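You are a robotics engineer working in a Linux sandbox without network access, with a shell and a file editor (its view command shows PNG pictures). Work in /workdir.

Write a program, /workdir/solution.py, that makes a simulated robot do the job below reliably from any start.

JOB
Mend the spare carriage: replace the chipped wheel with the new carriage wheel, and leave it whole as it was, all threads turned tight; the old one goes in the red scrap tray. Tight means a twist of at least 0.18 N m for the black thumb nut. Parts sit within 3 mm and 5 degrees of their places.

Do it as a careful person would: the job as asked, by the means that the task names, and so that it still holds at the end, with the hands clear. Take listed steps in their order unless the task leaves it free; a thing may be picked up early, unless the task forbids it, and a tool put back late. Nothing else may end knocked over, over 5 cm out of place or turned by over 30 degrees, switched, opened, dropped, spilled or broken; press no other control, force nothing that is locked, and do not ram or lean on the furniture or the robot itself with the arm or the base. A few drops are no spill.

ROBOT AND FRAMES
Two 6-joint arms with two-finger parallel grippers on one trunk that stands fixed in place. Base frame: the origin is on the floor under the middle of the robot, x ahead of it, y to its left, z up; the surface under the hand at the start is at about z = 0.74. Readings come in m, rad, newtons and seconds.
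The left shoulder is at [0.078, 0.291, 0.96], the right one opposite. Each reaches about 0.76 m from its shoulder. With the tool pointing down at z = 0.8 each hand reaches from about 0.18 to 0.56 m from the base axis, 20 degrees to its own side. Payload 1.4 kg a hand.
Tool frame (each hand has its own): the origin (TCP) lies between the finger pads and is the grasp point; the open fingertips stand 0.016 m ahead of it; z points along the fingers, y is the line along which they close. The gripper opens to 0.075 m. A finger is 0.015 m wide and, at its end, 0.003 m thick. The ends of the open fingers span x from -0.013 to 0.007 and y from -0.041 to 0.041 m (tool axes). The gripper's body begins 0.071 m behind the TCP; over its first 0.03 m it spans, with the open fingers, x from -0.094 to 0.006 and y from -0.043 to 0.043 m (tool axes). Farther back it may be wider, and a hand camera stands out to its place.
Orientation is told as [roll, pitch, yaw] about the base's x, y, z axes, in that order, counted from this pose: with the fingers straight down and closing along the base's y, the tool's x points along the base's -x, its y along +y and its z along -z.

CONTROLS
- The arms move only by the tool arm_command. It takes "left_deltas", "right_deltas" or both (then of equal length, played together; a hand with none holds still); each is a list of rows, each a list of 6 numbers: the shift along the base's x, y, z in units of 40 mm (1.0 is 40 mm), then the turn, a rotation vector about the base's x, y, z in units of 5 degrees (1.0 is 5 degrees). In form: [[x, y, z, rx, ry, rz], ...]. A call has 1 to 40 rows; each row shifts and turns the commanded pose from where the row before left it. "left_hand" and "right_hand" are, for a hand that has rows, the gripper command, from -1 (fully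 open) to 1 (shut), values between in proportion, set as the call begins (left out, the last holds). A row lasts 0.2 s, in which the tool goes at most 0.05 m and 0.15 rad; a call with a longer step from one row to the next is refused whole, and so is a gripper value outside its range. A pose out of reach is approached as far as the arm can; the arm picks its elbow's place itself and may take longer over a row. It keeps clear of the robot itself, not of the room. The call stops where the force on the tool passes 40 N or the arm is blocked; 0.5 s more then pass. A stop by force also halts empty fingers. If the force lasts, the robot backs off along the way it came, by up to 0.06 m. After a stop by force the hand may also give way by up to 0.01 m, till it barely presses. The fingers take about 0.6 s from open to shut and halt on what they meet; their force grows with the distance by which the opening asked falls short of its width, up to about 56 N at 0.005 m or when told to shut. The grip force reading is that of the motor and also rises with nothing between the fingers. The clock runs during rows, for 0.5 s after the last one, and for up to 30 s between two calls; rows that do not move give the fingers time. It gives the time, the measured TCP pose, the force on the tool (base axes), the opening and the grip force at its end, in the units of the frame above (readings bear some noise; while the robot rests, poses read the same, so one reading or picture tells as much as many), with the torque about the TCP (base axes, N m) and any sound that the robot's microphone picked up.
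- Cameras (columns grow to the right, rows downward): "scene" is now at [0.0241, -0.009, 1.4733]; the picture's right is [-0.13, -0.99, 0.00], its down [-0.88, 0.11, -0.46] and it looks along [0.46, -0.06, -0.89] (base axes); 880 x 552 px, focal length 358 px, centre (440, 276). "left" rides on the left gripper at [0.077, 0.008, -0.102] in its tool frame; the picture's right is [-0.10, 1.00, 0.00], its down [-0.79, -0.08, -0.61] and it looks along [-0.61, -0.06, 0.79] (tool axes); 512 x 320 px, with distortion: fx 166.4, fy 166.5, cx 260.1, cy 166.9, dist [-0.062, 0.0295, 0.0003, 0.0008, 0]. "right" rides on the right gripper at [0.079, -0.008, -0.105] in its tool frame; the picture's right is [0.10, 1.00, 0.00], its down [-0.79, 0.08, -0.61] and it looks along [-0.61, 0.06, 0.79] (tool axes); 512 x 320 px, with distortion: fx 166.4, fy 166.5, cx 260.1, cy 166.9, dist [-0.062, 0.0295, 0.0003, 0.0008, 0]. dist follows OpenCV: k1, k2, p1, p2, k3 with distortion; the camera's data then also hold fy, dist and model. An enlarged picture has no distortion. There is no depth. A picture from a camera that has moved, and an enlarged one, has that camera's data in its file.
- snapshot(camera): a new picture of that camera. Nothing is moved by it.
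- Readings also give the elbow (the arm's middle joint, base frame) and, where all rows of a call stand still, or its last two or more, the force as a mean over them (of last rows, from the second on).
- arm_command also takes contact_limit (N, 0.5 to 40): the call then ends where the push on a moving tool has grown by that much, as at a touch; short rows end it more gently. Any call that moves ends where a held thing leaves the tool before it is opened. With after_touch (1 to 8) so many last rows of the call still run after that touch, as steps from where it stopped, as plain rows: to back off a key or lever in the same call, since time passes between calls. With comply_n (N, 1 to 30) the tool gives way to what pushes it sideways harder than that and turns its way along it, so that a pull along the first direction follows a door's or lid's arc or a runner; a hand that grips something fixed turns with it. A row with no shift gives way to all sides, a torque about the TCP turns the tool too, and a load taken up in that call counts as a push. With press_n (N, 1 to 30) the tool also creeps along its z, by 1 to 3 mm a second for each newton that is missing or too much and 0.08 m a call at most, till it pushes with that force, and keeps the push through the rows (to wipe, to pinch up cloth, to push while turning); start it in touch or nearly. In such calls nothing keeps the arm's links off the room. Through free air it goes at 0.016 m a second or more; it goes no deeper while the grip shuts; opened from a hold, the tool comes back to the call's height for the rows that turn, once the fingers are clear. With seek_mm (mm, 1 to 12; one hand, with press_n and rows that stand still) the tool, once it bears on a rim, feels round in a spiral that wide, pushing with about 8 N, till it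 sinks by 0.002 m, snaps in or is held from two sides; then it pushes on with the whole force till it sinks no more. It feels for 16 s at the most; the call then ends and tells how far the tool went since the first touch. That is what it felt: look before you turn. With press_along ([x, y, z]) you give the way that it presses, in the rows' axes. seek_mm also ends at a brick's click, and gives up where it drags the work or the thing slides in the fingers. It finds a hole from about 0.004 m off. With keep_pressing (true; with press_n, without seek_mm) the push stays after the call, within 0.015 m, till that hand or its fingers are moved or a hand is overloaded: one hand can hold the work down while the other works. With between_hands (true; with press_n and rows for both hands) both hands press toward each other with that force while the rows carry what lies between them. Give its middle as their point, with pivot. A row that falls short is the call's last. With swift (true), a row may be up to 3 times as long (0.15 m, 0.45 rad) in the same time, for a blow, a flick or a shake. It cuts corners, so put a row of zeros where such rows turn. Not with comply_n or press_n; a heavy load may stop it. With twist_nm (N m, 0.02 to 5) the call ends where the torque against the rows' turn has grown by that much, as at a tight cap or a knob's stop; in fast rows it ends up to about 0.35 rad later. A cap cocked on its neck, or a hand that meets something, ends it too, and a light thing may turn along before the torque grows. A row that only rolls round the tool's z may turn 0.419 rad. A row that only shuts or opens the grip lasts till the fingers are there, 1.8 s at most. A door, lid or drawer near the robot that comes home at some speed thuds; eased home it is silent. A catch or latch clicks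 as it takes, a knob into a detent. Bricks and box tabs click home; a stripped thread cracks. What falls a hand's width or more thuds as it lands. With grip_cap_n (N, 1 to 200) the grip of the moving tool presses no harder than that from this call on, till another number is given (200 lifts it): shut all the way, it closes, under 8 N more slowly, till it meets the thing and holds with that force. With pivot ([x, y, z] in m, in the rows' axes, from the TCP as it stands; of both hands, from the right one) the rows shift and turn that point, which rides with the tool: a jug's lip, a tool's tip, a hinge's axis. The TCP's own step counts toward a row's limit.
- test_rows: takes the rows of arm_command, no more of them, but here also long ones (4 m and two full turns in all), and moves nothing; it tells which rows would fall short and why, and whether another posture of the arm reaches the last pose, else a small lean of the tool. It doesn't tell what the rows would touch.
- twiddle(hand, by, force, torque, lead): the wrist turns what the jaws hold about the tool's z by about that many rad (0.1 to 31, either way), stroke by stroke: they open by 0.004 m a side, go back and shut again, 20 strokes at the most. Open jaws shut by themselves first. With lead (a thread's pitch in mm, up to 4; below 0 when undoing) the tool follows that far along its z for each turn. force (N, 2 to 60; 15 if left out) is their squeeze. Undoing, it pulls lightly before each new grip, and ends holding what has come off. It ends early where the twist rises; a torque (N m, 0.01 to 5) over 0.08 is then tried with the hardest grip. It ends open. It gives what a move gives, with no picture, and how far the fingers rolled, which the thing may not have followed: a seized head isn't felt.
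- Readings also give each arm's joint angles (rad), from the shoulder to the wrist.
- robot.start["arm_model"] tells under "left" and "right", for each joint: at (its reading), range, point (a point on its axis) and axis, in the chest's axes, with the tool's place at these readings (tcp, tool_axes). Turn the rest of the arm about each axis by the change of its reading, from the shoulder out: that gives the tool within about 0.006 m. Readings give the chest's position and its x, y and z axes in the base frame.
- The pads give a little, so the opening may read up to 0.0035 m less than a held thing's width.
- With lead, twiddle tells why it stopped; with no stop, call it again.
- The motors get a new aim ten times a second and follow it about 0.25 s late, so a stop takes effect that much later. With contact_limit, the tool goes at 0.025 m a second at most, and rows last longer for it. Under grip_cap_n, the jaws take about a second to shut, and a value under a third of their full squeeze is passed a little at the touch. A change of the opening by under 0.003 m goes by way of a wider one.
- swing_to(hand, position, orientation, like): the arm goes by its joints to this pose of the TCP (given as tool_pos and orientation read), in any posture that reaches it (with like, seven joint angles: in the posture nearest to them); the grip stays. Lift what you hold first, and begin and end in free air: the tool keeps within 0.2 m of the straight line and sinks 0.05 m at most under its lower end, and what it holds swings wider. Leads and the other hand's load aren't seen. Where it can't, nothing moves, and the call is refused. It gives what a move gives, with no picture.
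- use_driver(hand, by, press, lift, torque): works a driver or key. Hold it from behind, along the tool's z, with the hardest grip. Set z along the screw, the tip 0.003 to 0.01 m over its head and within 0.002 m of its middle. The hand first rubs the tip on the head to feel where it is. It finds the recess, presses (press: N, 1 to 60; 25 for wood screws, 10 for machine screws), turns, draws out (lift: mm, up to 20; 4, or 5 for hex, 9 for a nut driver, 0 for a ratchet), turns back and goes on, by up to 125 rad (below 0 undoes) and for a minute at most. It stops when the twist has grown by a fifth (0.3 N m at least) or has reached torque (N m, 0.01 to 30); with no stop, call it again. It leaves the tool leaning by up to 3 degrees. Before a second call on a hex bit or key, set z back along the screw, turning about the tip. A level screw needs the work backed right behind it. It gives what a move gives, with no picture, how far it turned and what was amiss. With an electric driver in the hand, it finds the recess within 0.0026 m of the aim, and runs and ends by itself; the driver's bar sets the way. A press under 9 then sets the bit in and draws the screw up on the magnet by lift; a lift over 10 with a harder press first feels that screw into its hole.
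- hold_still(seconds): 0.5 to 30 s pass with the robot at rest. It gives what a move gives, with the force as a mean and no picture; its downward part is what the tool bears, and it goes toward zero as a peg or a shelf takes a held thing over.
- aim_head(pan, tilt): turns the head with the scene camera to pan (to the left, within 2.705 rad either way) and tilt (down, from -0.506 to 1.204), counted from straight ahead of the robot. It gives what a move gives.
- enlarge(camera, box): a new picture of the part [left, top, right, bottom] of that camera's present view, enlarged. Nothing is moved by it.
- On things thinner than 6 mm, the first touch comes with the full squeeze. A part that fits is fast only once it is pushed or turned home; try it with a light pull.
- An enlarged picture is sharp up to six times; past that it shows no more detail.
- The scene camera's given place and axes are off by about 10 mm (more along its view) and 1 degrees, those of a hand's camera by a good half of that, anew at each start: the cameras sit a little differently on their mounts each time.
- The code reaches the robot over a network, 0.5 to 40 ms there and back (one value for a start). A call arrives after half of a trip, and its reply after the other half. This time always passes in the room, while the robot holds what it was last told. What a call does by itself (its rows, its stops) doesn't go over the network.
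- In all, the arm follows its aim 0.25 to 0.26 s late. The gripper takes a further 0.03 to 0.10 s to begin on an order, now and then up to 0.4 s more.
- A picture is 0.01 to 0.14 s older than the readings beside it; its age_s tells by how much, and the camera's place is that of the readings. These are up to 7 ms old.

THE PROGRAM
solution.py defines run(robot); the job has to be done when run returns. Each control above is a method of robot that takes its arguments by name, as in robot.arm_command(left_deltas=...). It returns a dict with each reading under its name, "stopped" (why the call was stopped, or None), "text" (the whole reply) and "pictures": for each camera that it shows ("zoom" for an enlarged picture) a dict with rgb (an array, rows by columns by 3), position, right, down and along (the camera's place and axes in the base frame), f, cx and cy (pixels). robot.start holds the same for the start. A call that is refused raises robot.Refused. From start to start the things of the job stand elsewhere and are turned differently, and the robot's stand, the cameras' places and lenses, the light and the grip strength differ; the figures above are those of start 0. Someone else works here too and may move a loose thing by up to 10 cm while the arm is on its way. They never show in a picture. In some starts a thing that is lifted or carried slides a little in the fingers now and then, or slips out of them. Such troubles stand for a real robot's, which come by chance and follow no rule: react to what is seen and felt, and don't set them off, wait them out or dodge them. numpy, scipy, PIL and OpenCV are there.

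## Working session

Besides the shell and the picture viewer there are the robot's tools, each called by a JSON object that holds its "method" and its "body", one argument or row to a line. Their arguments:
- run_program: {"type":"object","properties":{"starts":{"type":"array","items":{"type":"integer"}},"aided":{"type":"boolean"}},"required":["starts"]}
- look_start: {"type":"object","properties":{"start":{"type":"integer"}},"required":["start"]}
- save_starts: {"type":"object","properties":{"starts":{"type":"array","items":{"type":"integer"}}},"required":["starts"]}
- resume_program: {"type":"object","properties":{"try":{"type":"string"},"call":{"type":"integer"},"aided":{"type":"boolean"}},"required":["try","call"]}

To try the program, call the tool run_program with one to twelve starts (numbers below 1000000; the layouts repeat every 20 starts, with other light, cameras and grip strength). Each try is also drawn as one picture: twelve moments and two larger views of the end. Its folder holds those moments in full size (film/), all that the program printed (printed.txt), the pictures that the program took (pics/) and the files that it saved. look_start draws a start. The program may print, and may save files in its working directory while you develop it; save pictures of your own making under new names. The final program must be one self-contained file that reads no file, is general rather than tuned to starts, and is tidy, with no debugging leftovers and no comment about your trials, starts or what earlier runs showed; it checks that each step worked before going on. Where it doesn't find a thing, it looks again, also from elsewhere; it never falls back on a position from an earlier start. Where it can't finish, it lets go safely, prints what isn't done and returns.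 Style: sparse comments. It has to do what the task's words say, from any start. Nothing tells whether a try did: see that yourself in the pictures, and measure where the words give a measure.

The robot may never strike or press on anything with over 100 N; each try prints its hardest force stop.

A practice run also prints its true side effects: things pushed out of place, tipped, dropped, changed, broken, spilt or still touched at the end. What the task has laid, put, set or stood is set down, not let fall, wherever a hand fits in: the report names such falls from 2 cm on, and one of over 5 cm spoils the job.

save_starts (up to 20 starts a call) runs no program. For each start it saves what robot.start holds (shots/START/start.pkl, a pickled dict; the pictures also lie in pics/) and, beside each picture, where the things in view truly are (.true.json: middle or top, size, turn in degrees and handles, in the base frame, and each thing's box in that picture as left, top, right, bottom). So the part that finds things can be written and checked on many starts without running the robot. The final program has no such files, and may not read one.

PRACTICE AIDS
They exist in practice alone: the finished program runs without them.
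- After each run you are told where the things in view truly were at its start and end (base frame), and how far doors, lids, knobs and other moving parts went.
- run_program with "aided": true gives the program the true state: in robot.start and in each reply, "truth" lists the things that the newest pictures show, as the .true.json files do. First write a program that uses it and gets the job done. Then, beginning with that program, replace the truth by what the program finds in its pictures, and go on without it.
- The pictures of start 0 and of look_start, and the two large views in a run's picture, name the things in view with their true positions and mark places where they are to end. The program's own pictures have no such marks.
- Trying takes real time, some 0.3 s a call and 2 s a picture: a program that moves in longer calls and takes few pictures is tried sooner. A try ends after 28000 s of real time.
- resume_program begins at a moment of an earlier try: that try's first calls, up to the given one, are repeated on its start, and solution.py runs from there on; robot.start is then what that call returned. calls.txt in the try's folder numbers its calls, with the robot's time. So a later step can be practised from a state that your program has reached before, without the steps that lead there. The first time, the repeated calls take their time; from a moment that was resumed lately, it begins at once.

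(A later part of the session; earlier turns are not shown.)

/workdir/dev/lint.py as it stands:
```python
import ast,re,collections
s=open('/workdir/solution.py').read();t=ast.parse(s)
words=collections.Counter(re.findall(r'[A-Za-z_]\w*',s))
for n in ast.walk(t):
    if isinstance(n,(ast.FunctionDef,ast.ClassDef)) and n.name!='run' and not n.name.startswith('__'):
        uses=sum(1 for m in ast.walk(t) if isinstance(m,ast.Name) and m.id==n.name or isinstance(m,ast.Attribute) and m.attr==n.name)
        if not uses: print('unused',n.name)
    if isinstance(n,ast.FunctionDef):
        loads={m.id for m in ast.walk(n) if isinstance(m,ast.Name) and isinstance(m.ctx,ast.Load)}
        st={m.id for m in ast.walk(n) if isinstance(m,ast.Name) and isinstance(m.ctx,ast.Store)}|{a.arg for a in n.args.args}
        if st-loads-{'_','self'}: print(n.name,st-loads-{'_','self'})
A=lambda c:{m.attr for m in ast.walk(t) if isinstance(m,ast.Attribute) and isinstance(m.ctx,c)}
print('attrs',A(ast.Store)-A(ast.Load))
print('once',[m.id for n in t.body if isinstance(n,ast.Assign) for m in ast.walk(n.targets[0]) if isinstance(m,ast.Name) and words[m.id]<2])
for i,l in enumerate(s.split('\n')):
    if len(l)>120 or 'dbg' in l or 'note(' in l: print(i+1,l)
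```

{"method": "run_program", "body": {
  "starts": [72,73,74,75,76,77,78,79,80,81,85,86]
}}

```text
start 72: the program ran to its end; ended at 1046 s after 469 calls; force stops 0; side effects: none; picture: runs/023_start72/film.png
truly, at the start (base frame, m): carriage wheel middle [0.543, 0.288, 0.747], turned 133.0 degrees; carriage wheel middle [0.496, 0.061, 0.779], turned -45.0 degrees; carriage wheel middle [0.465, 0.194, 0.779], turned -45.0 degrees; carriage cover plate middle [0.481, 0.127, 0.802], turned -45.0 degrees; black thumb nut middle [0.445, 0.163, 0.81], turned -45.0 degrees; black thumb nut middle [0.516, 0.092, 0.81], turned -45.0 degrees; chipped wheel middle [0.414, 0.143, 0.779], turned -45.0 degrees; red scrap tray top [0.717, 0.083, 0.744], turned -53.0 degrees; letter y cutout middle [0.278, 0.465, 0.748], turned -51.0 degrees; letter a cutout middle [0.228, 0.515, 0.748], turned -35.0 degrees; letter o cutout middle [0.332, 0.519, 0.748], turned -50.0 degrees
truly, at the end (base frame, m): carriage wheel middle [0.414, 0.143, 0.779], turned 139.0 degrees; carriage wheel middle [0.496, 0.061, 0.779], turned -45.0 degrees; carriage wheel middle [0.465, 0.194, 0.779], turned -45.0 degrees; carriage cover plate middle [0.481, 0.127, 0.802], turned -45.0 degrees; brass collar middle [0.446, 0.163, 0.797], turned -47.0 degrees; black thumb nut middle [0.445, 0.163, 0.81], turned -51.0 degrees; black thumb nut middle [0.516, 0.092, 0.81], turned -40.0 degrees; chipped wheel middle [0.716, 0.091, 0.751], turned -87.0 degrees; red scrap tray top [0.717, 0.083, 0.744], turned -53.0 degrees; letter a cutout middle [0.228, 0.515, 0.748], turned -35.0 degrees; letter y cutout middle [0.278, 0.465, 0.748], turned -51.0 degrees; letter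 c cutout middle [0.282, 0.569, 0.748], turned -57.0 degrees; letter o cutout middle [0.332, 0.519, 0.748], turned -50.0 degrees; short frame strip middle [0.239, 0.617, 0.746], turned 45.0 degrees; letter g cutout middle [0.337, 0.624, 0.748], turned -54.0 degrees; letter m cutout middle [0.387, 0.573, 0.748], turned -41.0 degrees

start 73: the program ran to its end; ended at 1260 s after 604 calls; force stops 0; side effects: none; picture: runs/023_start73/film.png
truly, at the start (base frame, m): carriage wheel middle [0.516, 0.215, 0.747], turned 85.0 degrees; carriage wheel middle [0.461, -0.045, 0.779], turned -45.0 degrees; carriage wheel middle [0.512, 0.006, 0.779], turned -45.0 degrees; carriage wheel middle [0.43, 0.088, 0.779], turned -45.0 degrees; carriage cover plate middle [0.445, 0.021, 0.802], turned -45.0 degrees; black thumb nut middle [0.41, 0.057, 0.81], turned -45.0 degrees; black thumb nut middle [0.481, -0.014, 0.81], turned -45.0 degrees; chipped wheel middle [0.379, 0.037, 0.779], turned -45.0 degrees; red scrap tray top [0.584, -0.149, 0.744], turned -52.0 degrees; letter y cutout middle [0.243, 0.359, 0.748], turned -51.0 degrees; red scrap tray middle [0.584, -0.149, 0.755], turned -52.0 degrees; letter o cutout middle [0.297, 0.413, 0.748], turned -50.0 degrees; letter a cutout middle [0.192, 0.409, 0.748], turned -35.0 degrees; letter c cutout middle [0.247, 0.463, 0.748], turned -57.0 degrees; letter m cutout middle [0.351, 0.467, 0.748], turned -41.0 degrees
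truly, at the end (base frame, m): carriage wheel middle [0.379, 0.037, 0.779], turned 99.0 degrees; carriage wheel middle [0.461, -0.045, 0.779], turned -45.0 degrees; carriage wheel middle [0.512, 0.006, 0.779], turned -45.0 degrees; carriage wheel middle [0.43, 0.088, 0.779], turned -45.0 degrees; carriage cover plate middle [0.445, 0.022, 0.802], turned -45.0 degrees; brass collar middle [0.409, 0.057, 0.797], turned -46.0 degrees; brass collar middle [0.48, -0.013, 0.797], turned -37.0 degrees; black thumb nut middle [0.41, 0.057, 0.81], turned -65.0 degrees; black thumb nut middle [0.481, -0.014, 0.81], turned -78.0 degrees; chipped wheel middle [0.602, -0.156, 0.751], turned 179.0 degrees; red scrap tray top [0.584, -0.149, 0.744], turned -52.0 degrees; letter a cutout middle [0.192, 0.409, 0.748], turned -35.0 degrees; short frame strip middle [0.204, 0.511, 0.746], turned 45.0 degrees; letter c cutout middle [0.247, 0.463, 0.748], turned -57.0 degrees; letter y cutout middle [0.243, 0.359, 0.748], turned -51.0 degrees; letter o cutout middle [0.297, 0.413, 0.748], turned -50.0 degrees
thumb nut: the fingers lost the nut

start 74: the program ran to its end; ended at 1112 s after 500 calls; force stops 0; side effects: none; picture: runs/023_start74/film.png
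truly, at the start (base frame, m): carriage wheel middle [0.534, 0.115, 0.747], turned -163.0 degrees; carriage wheel middle [0.461, -0.045, 0.779], turned -45.0 degrees; carriage wheel middle [0.512, 0.006, 0.779], turned -45.0 degrees; carriage wheel middle [0.43, 0.088, 0.779], turned -45.0 degrees; carriage cover plate middle [0.445, 0.021, 0.802], turned -45.0 degrees; black thumb nut middle [0.41, 0.057, 0.81], turned -45.0 degrees; black thumb nut middle [0.481, -0.014, 0.81], turned -45.0 degrees; chipped wheel middle [0.379, 0.037, 0.779], turned -45.0 degrees; red scrap tray top [0.594, -0.13, 0.744], turned -62.0 degrees; letter y cutout middle [0.243, 0.359, 0.748], turned -51.0 degrees; letter o cutout middle [0.297, 0.413, 0.748], turned -50.0 degrees; letter a cutout middle [0.192, 0.409, 0.748], turned -35.0 degrees; letter c cutout middle [0.247, 0.463, 0.748], turned -57.0 degrees; letter m cutout middle [0.351, 0.467, 0.748], turned -41.0 degrees; letter g cutout middle [0.301, 0.518, 0.748], turned -54.0 degrees; short frame strip middle [0.204, 0.511, 0.746], turned 45.0 degrees
truly, at the end (base frame, m): carriage wheel middle [0.379, 0.036, 0.779], turned -140.0 degrees; carriage wheel middle [0.461, -0.045, 0.779], turned -45.0 degrees; carriage wheel middle [0.512, 0.006, 0.779], turned -45.0 degrees; carriage wheel middle [0.43, 0.088, 0.779], turned -45.0 degrees; carriage cover plate middle [0.445, 0.021, 0.802], turned -45.0 degrees; brass collar middle [0.409, 0.056, 0.797], turned -44.0 degrees; black thumb nut middle [0.41, 0.057, 0.81], turned -55.0 degrees; black thumb nut middle [0.481, -0.014, 0.81], turned -58.0 degrees; chipped wheel middle [0.605, -0.137, 0.751], turned 177.0 degrees; red scrap tray top [0.597, -0.132, 0.744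], turned -62.0 degrees; letter c cutout middle [0.247, 0.463, 0.748], turned -57.0 degrees; letter a cutout middle [0.192, 0.409, 0.748], turned -35.0 degrees; short frame strip middle [0.204, 0.511, 0.746], turned 45.0 degrees; letter y cutout middle [0.243, 0.359, 0.748], turned -51.0 degrees; letter o cutout middle [0.297, 0.413, 0.748], turned -50.0 degrees; letter g cutout middle [0.301, 0.518, 0.748], turned -54.0 degrees

start 75: the program ran to its end; ended at 1035 s after 458 calls; force stops 0; side effects: none; picture: runs/023_start75/film.png
truly, at the start (base frame, m): carriage wheel middle [0.239, 0.166, 0.747], turned -144.0 degrees; carriage wheel middle [0.426, -0.01, 0.779], turned -45.0 degrees; carriage wheel middle [0.477, 0.041, 0.779], turned -45.0 degrees; carriage wheel middle [0.395, 0.123, 0.779], turned -45.0 degrees; carriage cover plate middle [0.41, 0.057, 0.802], turned -45.0 degrees; black thumb nut middle [0.375, 0.092, 0.81], turned -45.0 degrees; black thumb nut middle [0.445, 0.021, 0.81], turned -45.0 degrees; chipped wheel middle [0.344, 0.072, 0.779], turned -45.0 degrees; red scrap tray top [0.544, 0.137, 0.744], turned 129.0 degrees; letter y cutout middle [0.207, 0.394, 0.748], turned -51.0 degrees; red scrap tray middle [0.544, 0.137, 0.755], turned 129.0 degrees; letter o cutout middle [0.262, 0.448, 0.748], turned -50.0 degrees; letter a cutout middle [0.157, 0.444, 0.748], turned -35.0 degrees; letter m cutout middle [0.316, 0.503, 0.748], turned -41.0 degrees; letter c cutout middle [0.211, 0.499, 0.748], turned -57.0 degrees
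truly, at the end (base frame, m): carriage wheel middle [0.344, 0.072, 0.779], turned -46.0 degrees; carriage wheel middle [0.426, -0.01, 0.779], turned -45.0 degrees; carriage wheel middle [0.477, 0.041, 0.779], turned -45.0 degrees; carriage wheel middle [0.395, 0.123, 0.779], turned -45.0 degrees; carriage cover plate middle [0.41, 0.057, 0.802], turned -45.0 degrees; brass collar middle [0.374, 0.092, 0.797], turned -22.0 degrees; brass collar middle [0.446, 0.022, 0.797], turned -43.0 degrees; black thumb nut middle [0.375, 0.092, 0.81], turned -55.0 degrees; black thumb nut middle [0.445, 0.021, 0.81], turned -40.0 degrees; chipped wheel middle [0.541, 0.138, 0.751], turned -65.0 degrees; red scrap tray top [0.544, 0.137, 0.744], turned 129.0 degrees; letter c cutout middle [0.211, 0.499, 0.748], turned -57.0 degrees; letter a cutout middle [0.157, 0.444, 0.748], turned -35.0 degrees; letter o cutout middle [0.262, 0.448, 0.748], turned -50.0 degrees; letter y cutout middle [0.207, 0.394, 0.748], turned -51.0 degrees; short frame strip middle [0.168, 0.546, 0.746], turned 45.0 degrees
collar: stopped in row 13 (left hand): the held thing left the tool; the commanded pose is now the measured one
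chipped wheel: stopped in row 9 (left hand): the held thing left the tool; the commanded pose is now the measured one

start 76: the program ran to its end; ended at 1042 s after 469 calls; force stops 0; side effects: none; picture: runs/023_start76/film.png
truly, at the start (base frame, m): carriage wheel middle [0.358, 0.354, 0.747], turned -137.0 degrees; carriage wheel middle [0.461, 0.026, 0.779], turned -45.0 degrees; carriage wheel middle [0.512, 0.076, 0.779], turned -45.0 degrees; carriage wheel middle [0.43, 0.158, 0.779], turned -45.0 degrees; carriage cover plate middle [0.445, 0.092, 0.802], turned -45.0 degrees; black thumb nut middle [0.41, 0.127, 0.81], turned -45.0 degrees; black thumb nut middle [0.481, 0.057, 0.81], turned -45.0 degrees; chipped wheel middle [0.379, 0.108, 0.779], turned -45.0 degrees; red scrap tray top [0.666, 0.028, 0.744], turned -77.0 degrees; letter y cutout middle [0.242, 0.429, 0.748], turned -51.0 degrees; letter o cutout middle [0.297, 0.484, 0.748], turned -50.0 degrees; letter a cutout middle [0.192, 0.479, 0.748], turned -35.0 degrees; letter m cutout middle [0.351, 0.538, 0.748], turned -41.0 degrees; letter c cutout middle [0.247, 0.534, 0.748], turned -57.0 degrees; letter g cutout middle [0.301, 0.588, 0.748], turned -54.0 degrees; short frame strip middle [0.204, 0.581, 0.746], turned 45.0 degrees
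truly, at the end (base frame, m): carriage wheel middle [0.379, 0.108, 0.779], turned -150.0 degrees; carriage wheel middle [0.461, 0.026, 0.779], turned -45.0 degrees; carriage wheel middle [0.512, 0.076, 0.779], turned -45.0 degrees; carriage wheel middle [0.43, 0.158, 0.779], turned -45.0 degrees; carriage cover plate middle [0.445, 0.092, 0.802], turned -45.0 degrees; brass collar middle [0.409, 0.128, 0.797], turned -45.0 degrees; black thumb nut middle [0.41, 0.127, 0.81], turned -58.0 degrees; black thumb nut middle [0.481, 0.057, 0.81], turned -45.0 degrees; chipped wheel middle [0.669, 0.024, 0.751], turned -85.0 degrees; red scrap tray top [0.666, 0.028, 0.744], turned -77.0 degrees; letter a cutout middle [0.192, 0.479, 0.748], turned -35.0 degrees; letter y cutout middle [0.242, 0.429, 0.748], turned -51.0 degrees; letter c cutout middle [0.247, 0.534, 0.748], turned -57.0 degrees; letter o cutout middle [0.297, 0.484, 0.748], turned -50.0 degrees; short frame strip middle [0.204, 0.581, 0.746], turned 45.0 degrees; letter g cutout middle [0.301, 0.588, 0.748], turned -54.0 degrees

start 77: the program ran to its end; ended at 1113 s after 508 calls; force stops 0; side effects: none; picture: runs/023_start77/film.png
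truly, at the start (base frame, m): carriage wheel middle [0.387, 0.157, 0.747], turned 32.0 degrees; carriage wheel middle [0.496, -0.01, 0.779], turned -45.0 degrees; carriage wheel middle [0.465, 0.123, 0.779], turned -45.0 degrees; carriage cover plate middle [0.481, 0.057, 0.802], turned -45.0 degrees; black thumb nut middle [0.445, 0.092, 0.81], turned -45.0 degrees; black thumb nut middle [0.516, 0.021, 0.81], turned -45.0 degrees; chipped wheel middle [0.414, 0.072, 0.779], turned -45.0 degrees; red scrap tray top [0.701, -0.002, 0.744], turned -66.0 degrees; letter y cutout middle [0.278, 0.394, 0.748], turned -51.0 degrees; letter a cutout middle [0.228, 0.444, 0.748], turned -35.0 degrees; letter o cutout middle [0.332, 0.448, 0.748], turned -50.0 degrees; letter c cutout middle [0.282, 0.499, 0.748], turned -57.0 degrees; letter m cutout middle [0.387, 0.503, 0.748], turned -41.0 degrees
truly, at the end (base frame, m): carriage wheel middle [0.415, 0.072, 0.779], turned 50.0 degrees; carriage wheel middle [0.496, -0.01, 0.779], turned -45.0 degrees; carriage wheel middle [0.547, 0.041, 0.779], turned -45.0 degrees; carriage wheel middle [0.465, 0.123, 0.779], turned -45.0 degrees; carriage cover plate middle [0.481, 0.056, 0.802], turned -45.0 degrees; brass collar middle [0.445, 0.092, 0.797], turned -47.0 degrees; black thumb nut middle [0.445, 0.092, 0.81], turned -63.0 degrees; black thumb nut middle [0.516, 0.021, 0.81], turned -79.0 degrees; chipped wheel middle [0.69, 0.021, 0.751], turned -83.0 degrees; red scrap tray top [0.701, -0.002, 0.744], turned -66.0 degrees; letter a cutout middle [0.228, 0.444, 0.748], turned -35.0 degrees; letter c cutout middle [0.282, 0.499, 0.748], turned -57.0 degrees; short frame strip middle [0.239, 0.546, 0.746],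 turned 45.0 degrees; letter y cutout middle [0.278, 0.394, 0.748], turned -51.0 degrees; letter o cutout middle [0.332, 0.448, 0.748], turned -50.0 degrees; letter g cutout middle [0.337, 0.553, 0.748], turned -54.0 degrees
collar: the collar has moved

start 78: the program ran to its end; ended at 1065 s after 478 calls; force stops 0; side effects: none; picture: runs/023_start78/film.png
truly, at the start (base frame, m): carriage wheel middle [0.278, 0.152, 0.747], turned -2.0 degrees; carriage wheel middle [0.461, 0.025, 0.779], turned -45.0 degrees; carriage wheel middle [0.512, 0.076, 0.779], turned -45.0 degrees; carriage wheel middle [0.43, 0.158, 0.779], turned -45.0 degrees; carriage cover plate middle [0.445, 0.092, 0.802], turned -45.0 degrees; black thumb nut middle [0.41, 0.127, 0.81], turned -45.0 degrees; black thumb nut middle [0.481, 0.057, 0.81], turned -45.0 degrees; chipped wheel middle [0.379, 0.107, 0.779], turned -45.0 degrees; red scrap tray top [0.711, 0.029, 0.744], turned -44.0 degrees; letter y cutout middle [0.243, 0.429, 0.748], turned -51.0 degrees; letter o cutout middle [0.297, 0.484, 0.748], turned -50.0 degrees; letter a cutout middle [0.192, 0.479, 0.748], turned -35.0 degrees
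truly, at the end (base frame, m): carriage wheel middle [0.379, 0.108, 0.779], turned 42.0 degrees; carriage wheel middle [0.461, 0.025, 0.779], turned -45.0 degrees; carriage wheel middle [0.512, 0.076, 0.779], turned -45.0 degrees; carriage wheel middle [0.43, 0.158, 0.779], turned -45.0 degrees; carriage cover plate middle [0.445, 0.092, 0.802], turned -45.0 degrees; brass collar middle [0.41, 0.128, 0.797], turned -45.0 degrees; brass collar middle [0.48, 0.057, 0.797], turned -44.0 degrees; black thumb nut middle [0.41, 0.127, 0.81], turned -54.0 degrees; black thumb nut middle [0.481, 0.057, 0.81], turned -49.0 degrees; chipped wheel middle [0.7, 0.026, 0.751], turned -69.0 degrees; red scrap tray top [0.711, 0.029, 0.744], turned -44.0 degrees; letter a cutout middle [0.192, 0.479, 0.748], turned -35.0 degrees; letter y cutout middle [0.243, 0.429, 0.748], turned -51.0 degrees; letter c cutout middle [0.247, 0.534, 0.748], turned -57.0 degrees; letter o cutout middle [0.297, 0.484, 0.748], turned -50.0 degrees; short frame strip middle [0.204, 0.581, 0.746], turned 45.0 degrees

start 79: the program ran to its end; ended at 1043 s after 461 calls; force stops 0; side effects: none; picture: runs/023_start79/film.png
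truly, at the start (base frame, m): carriage wheel middle [0.482, 0.242, 0.747], turned -6.0 degrees; carriage wheel middle [0.426, -0.01, 0.779], turned -45.0 degrees; carriage wheel middle [0.477, 0.041, 0.779], turned -45.0 degrees; carriage wheel middle [0.395, 0.123, 0.779], turned -45.0 degrees; carriage cover plate middle [0.41, 0.057, 0.802], turned -45.0 degrees; brass collar middle [0.375, 0.092, 0.797], turned -45.0 degrees; black thumb nut middle [0.375, 0.092, 0.81], turned -45.0 degrees; black thumb nut middle [0.445, 0.021, 0.81], turned -45.0 degrees; chipped wheel middle [0.344, 0.072, 0.779], turned -45.0 degrees; red scrap tray top [0.553, -0.092, 0.744], turned -37.0 degrees; letter y cutout middle [0.207, 0.394, 0.748], turned -51.0 degrees; letter o cutout middle [0.262, 0.448, 0.748], turned -50.0 degrees; letter m cutout middle [0.316, 0.503, 0.748], turned -41.0 degrees; leaflet middle [0.675, 0.351, 0.873], turned -50.0 degrees; letter c cutout middle [0.211, 0.499, 0.748], turned -57.0 degrees; letter g cutout middle [0.266, 0.553, 0.748], turned -54.0 degrees
truly, at the end (base frame, m): carriage wheel middle [0.343, 0.072, 0.779], turned 4.0 degrees; carriage wheel middle [0.426, -0.01, 0.779], turned -45.0 degrees; carriage wheel middle [0.477, 0.041, 0.779], turned -45.0 degrees; carriage wheel middle [0.395, 0.123, 0.779], turned -45.0 degrees; carriage cover plate middle [0.409, 0.057, 0.802], turned -45.0 degrees; brass collar middle [0.374, 0.092, 0.797], turned -45.0 degrees; black thumb nut middle [0.375, 0.092, 0.81], turned -48.0 degrees; black thumb nut middle [0.445, 0.021, 0.81], turned -51.0 degrees; chipped wheel middle [0.566, -0.096, 0.751], turned -180.0 degrees; red scrap tray top [0.552, -0.09, 0.744], turned -38.0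 degrees; letter c cutout middle [0.211, 0.499, 0.748], turned -57.0 degrees; letter o cutout middle [0.262, 0.448, 0.748], turned -50.0 degrees; letter y cutout middle [0.207, 0.394, 0.748], turned -51.0 degrees; short frame strip middle [0.168, 0.546, 0.746], turned 45.0 degrees; letter g cutout middle [0.266, 0.553, 0.748], turned -54.0 degrees; letter m cutout middle [0.316, 0.503, 0.748], turned -41.0 degrees

start 80: the program ran to its end; ended at 1075 s after 484 calls; force stops 0; side effects: none; picture: runs/023_start80/film.png
truly, at the start (base frame, m): carriage wheel middle [0.267, 0.101, 0.747], turned 104.0 degrees; carriage wheel middle [0.426, -0.01, 0.779], turned -45.0 degrees; carriage wheel middle [0.477, 0.041, 0.779], turned -45.0 degrees; carriage wheel middle [0.395, 0.123, 0.779], turned -45.0 degrees; carriage cover plate middle [0.41, 0.057, 0.802], turned -45.0 degrees; black thumb nut middle [0.375, 0.092, 0.81], turned -45.0 degrees; black thumb nut middle [0.445, 0.021, 0.81], turned -45.0 degrees; chipped wheel middle [0.344, 0.072, 0.779], turned -45.0 degrees; red scrap tray top [0.578, -0.086, 0.744], turned -35.0 degrees; letter y cutout middle [0.207, 0.394, 0.748], turned -51.0 degrees; red scrap tray middle [0.578, -0.086, 0.755], turned -35.0 degrees; letter o cutout middle [0.262, 0.448, 0.748], turned -50.0 degrees; letter a cutout middle [0.157, 0.444, 0.748], turned -35.0 degrees; leaflet middle [0.629, 0.36, 0.873], turned -33.0 degrees; letter m cutout middle [0.316, 0.503, 0.748], turned -41.0 degrees; letter c cutout middle [0.211, 0.499, 0.748], turned -57.0 degrees
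truly, at the end (base frame, m): carriage wheel middle [0.344, 0.072, 0.779], turned -167.0 degrees; carriage wheel middle [0.426, -0.01, 0.779], turned -45.0 degrees; carriage wheel middle [0.477, 0.041, 0.779], turned -45.0 degrees; carriage wheel middle [0.395, 0.123, 0.779], turned -45.0 degrees; carriage cover plate middle [0.41, 0.057, 0.802], turned -45.0 degrees; brass collar middle [0.374, 0.092, 0.797], turned -44.0 degrees; black thumb nut middle [0.375, 0.092, 0.81], turned -59.0 degrees; black thumb nut middle [0.445, 0.021, 0.81], turned -50.0 degrees; chipped wheel middle [0.585, -0.09, 0.751], turned 179.0 degrees; red scrap tray top [0.577, -0.084, 0.744], turned -35.0 degrees; letter c cutout middle [0.211, 0.499, 0.748], turned -57.0 degrees; letter o cutout middle [0.262, 0.448, 0.748], turned -50.0 degrees; letter a cutout middle [0.157, 0.444, 0.748], turned -35.0 degrees; letter y cutout middle [0.207, 0.394, 0.748], turned -51.0 degrees; short frame strip middle [0.168, 0.546, 0.746], turned 45.0 degrees; letter g cutout middle [0.266, 0.553, 0.748], turned -54.0 degrees

start 81: the program ran to its end; ended at 1107 s after 512 calls; force stops 0; side effects: none; picture: runs/023_start81/film.png
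truly, at the start (base frame, m): carriage wheel middle [0.494, 0.24, 0.747], turned -86.0 degrees; carriage wheel middle [0.496, -0.01, 0.779], turned -45.0 degrees; carriage wheel middle [0.547, 0.041, 0.779], turned -45.0 degrees; carriage wheel middle [0.465, 0.123, 0.779], turned -45.0 degrees; carriage cover plate middle [0.481, 0.057, 0.802], turned -45.0 degrees; black thumb nut middle [0.445, 0.092, 0.81], turned -45.0 degrees; black thumb nut middle [0.516, 0.021, 0.81], turned -45.0 degrees; chipped wheel middle [0.414, 0.072, 0.779], turned -45.0 degrees; red scrap tray top [0.656, -0.028, 0.744], turned -25.0 degrees; letter y cutout middle [0.278, 0.394, 0.748], turned -51.0 degrees; letter a cutout middle [0.228, 0.444, 0.748], turned -35.0 degrees; letter o cutout middle [0.332, 0.448, 0.748], turned -50.0 degrees; letter c cutout middle [0.282, 0.499, 0.748], turned -57.0 degrees; letter m cutout middle [0.387, 0.503, 0.748], turned -41.0 degrees
truly, at the end (base frame, m): carriage wheel middle [0.414, 0.072, 0.779], turned -84.0 degrees; carriage wheel middle [0.496, -0.01, 0.779], turned -45.0 degrees; carriage wheel middle [0.547, 0.041, 0.779], turned -45.0 degrees; carriage wheel middle [0.465, 0.123, 0.779], turned -45.0 degrees; carriage cover plate middle [0.48, 0.057, 0.802], turned -45.0 degrees; brass collar middle [0.445, 0.093, 0.797], turned -45.0 degrees; brass collar middle [0.517, 0.022, 0.797], turned -44.0 degrees; black thumb nut middle [0.445, 0.092, 0.81], turned -53.0 degrees; black thumb nut middle [0.516, 0.021, 0.81], turned -67.0 degrees; chipped wheel middle [0.671, -0.047, 0.751], turned 30.0 degrees; red scrap tray top [0.656, -0.028, 0.744], turned -25.0 degrees; letter a cutout middle [0.228, 0.444, 0.748], turned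 -35.0 degrees; letter c cutout middle [0.282, 0.499, 0.748], turned -57.0 degrees; short frame strip middle [0.239, 0.546, 0.746], turned 45.0 degrees; letter y cutout middle [0.278, 0.394, 0.748], turned -51.0 degrees; letter o cutout middle [0.332, 0.448, 0.748], turned -50.0 degrees

start 85: the program ran to its end; ended at 1111 s after 503 calls; force stops 0; side effects: none; picture: runs/023_start85/film.png
truly, at the start (base frame, m): carriage wheel middle [0.514, 0.128, 0.747], turned -93.0 degrees; carriage wheel middle [0.461, -0.045, 0.779], turned -45.0 degrees; carriage wheel middle [0.43, 0.088, 0.779], turned -45.0 degrees; carriage cover plate middle [0.445, 0.021, 0.802], turned -45.0 degrees; black thumb nut middle [0.41, 0.057, 0.81], turned -45.0 degrees; black thumb nut middle [0.481, -0.014, 0.81], turned -45.0 degrees; chipped wheel middle [0.379, 0.037, 0.779], turned -45.0 degrees; red scrap tray top [0.665, -0.065, 0.744], turned -31.0 degrees; letter y cutout middle [0.243, 0.359, 0.748], turned -51.0 degrees; leaflet middle [0.581, 0.318, 0.873], turned -36.0 degrees; letter o cutout middle [0.297, 0.413, 0.748], turned -50.0 degrees; letter a cutout middle [0.192, 0.409, 0.748], turned -35.0 degrees; letter c cutout middle [0.247, 0.463, 0.748], turned -57.0 degrees; letter m cutout middle [0.351, 0.467, 0.748], turned -41.0 degrees; red scrap tray middle [0.665, -0.065, 0.755], turned -31.0 degrees; letter g cutout middle [0.301, 0.518, 0.748], turned -54.0 degrees
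truly, at the end (base frame, m): carriage wheel middle [0.379, 0.037, 0.779], turned -71.0 degrees; carriage wheel middle [0.461, -0.045, 0.779], turned -45.0 degrees; carriage wheel middle [0.43, 0.088, 0.779], turned -45.0 degrees; carriage cover plate middle [0.445, 0.022, 0.802], turned -45.0 degrees; brass collar middle [0.409, 0.057, 0.797], turned -42.0 degrees; black thumb nut middle [0.41, 0.057, 0.81], turned -53.0 degrees; black thumb nut middle [0.481, -0.014, 0.81], turned -105.0 degrees; chipped wheel middle [0.665, -0.043, 0.751], turned -78.0 degrees; red scrap tray top [0.662, -0.067, 0.744], turned -30.0 degrees; letter a cutout middle [0.192, 0.409, 0.748], turned -35.0 degrees; letter c cutout middle [0.247, 0.463, 0.748], turned -57.0 degrees; short frame strip middle [0.204, 0.511, 0.746], turned 45.0 degrees; letter y cutout middle [0.243, 0.359, 0.748], turned -51.0 degrees; letter o cutout middle [0.297, 0.413, 0.748], turned -50.0 degrees; letter g cutout middle [0.301, 0.518, 0.748], turned -54.0 degrees; letter m cutout middle [0.351, 0.467, 0.748], turned -41.0 degrees
thumb nut: the thumb nut has moved

start 86: the program ran to its end; ended at 1142 s after 532 calls; force stops 0; side effects: none; picture: runs/023_start86/film.png
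truly, at the start (base frame, m): carriage wheel middle [0.4, 0.453, 0.747], turned 11.0 degrees; carriage wheel middle [0.496, 0.061, 0.779], turned -45.0 degrees; carriage wheel middle [0.547, 0.112, 0.779], turned -45.0 degrees; carriage wheel middle [0.465, 0.194, 0.779], turned -45.0 degrees; carriage cover plate middle [0.481, 0.127, 0.802], turned -45.0 degrees; black thumb nut middle [0.445, 0.163, 0.81], turned -45.0 degrees; black thumb nut middle [0.516, 0.092, 0.81], turned -45.0 degrees; chipped wheel middle [0.414, 0.143, 0.779], turned -45.0 degrees; red scrap tray top [0.724, 0.088, 0.744], turned -64.0 degrees; letter y cutout middle [0.278, 0.465, 0.748], turned -51.0 degrees; letter o cutout middle [0.332, 0.519, 0.748], turned -50.0 degrees; letter a cutout middle [0.228, 0.515, 0.748], turned -35.0 degrees; letter c cutout middle [0.282, 0.569, 0.748], turned -57.0 degrees; letter m cutout middle [0.387, 0.574, 0.748], turned -41.0 degrees; short frame strip middle [0.239, 0.617, 0.746], turned 45.0 degrees; letter g cutout middle [0.336, 0.624, 0.748], turned -54.0 degrees
truly, at the end (base frame, m): carriage wheel middle [0.415, 0.143, 0.779], turned -10.0 degrees; carriage wheel middle [0.496, 0.061, 0.779], turned -45.0 degrees; carriage wheel middle [0.547, 0.112, 0.779], turned -45.0 degrees; carriage wheel middle [0.465, 0.194, 0.779], turned -45.0 degrees; carriage cover plate middle [0.48, 0.128, 0.802], turned -45.0 degrees; brass collar middle [0.445, 0.163, 0.797], turned -47.0 degrees; black thumb nut middle [0.445, 0.163, 0.81], turned -63.0 degrees; black thumb nut middle [0.516, 0.092, 0.81], turned -90.0 degrees; chipped wheel middle [0.725, 0.095, 0.751], turned -166.0 degrees; red scrap tray top [0.724, 0.088, 0.744], turned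 -64.0 degrees; letter a cutout middle [0.228, 0.515, 0.748], turned -35.0 degrees; letter y cutout middle [0.278, 0.465, 0.748], turned -51.0 degrees; letter c cutout middle [0.282, 0.569, 0.748], turned -57.0 degrees; letter o cutout middle [0.332, 0.519, 0.748], turned -50.0 degrees; short frame strip middle [0.239, 0.617, 0.746], turned 45.0 degrees; letter g cutout middle [0.336, 0.624, 0.748], turned -54.0 degrees
```

```bash
cd /workdir && md5sum solution.py && wc -l solution.py && python3 dev/lint.py; cat /tmp/t1.out | tail -40; ls runs | tail -15
```

```text
616dddba55779ef37ed720c20f8619a2  solution.py
1498 solution.py
attrs set()
once []
[(0.85, 1.0, 29, [0.8, 0.66]), (0.77, 0.99, 25, [0.76, 0.65]), (0.74, 1.0, 49, [0.82, 0.66]), (0.74, 1.0, 24, [0.88, 0.63]), (0.73, 1.0, 46, [0.67, 0.09]), (0.73, 1.0, 45, [0.84, 0.51]), (0.72, 1.0, 11, [0.72, 0.3]), (0.71, 1.0, 21, [0.77, 0.31])]
022_start56
022_start57
022_start58
023_start72
023_start73
023_start74
023_start75
023_start76
023_start77
023_start78
023_start79
023_start80
023_start81
023_start85
023_start86
```

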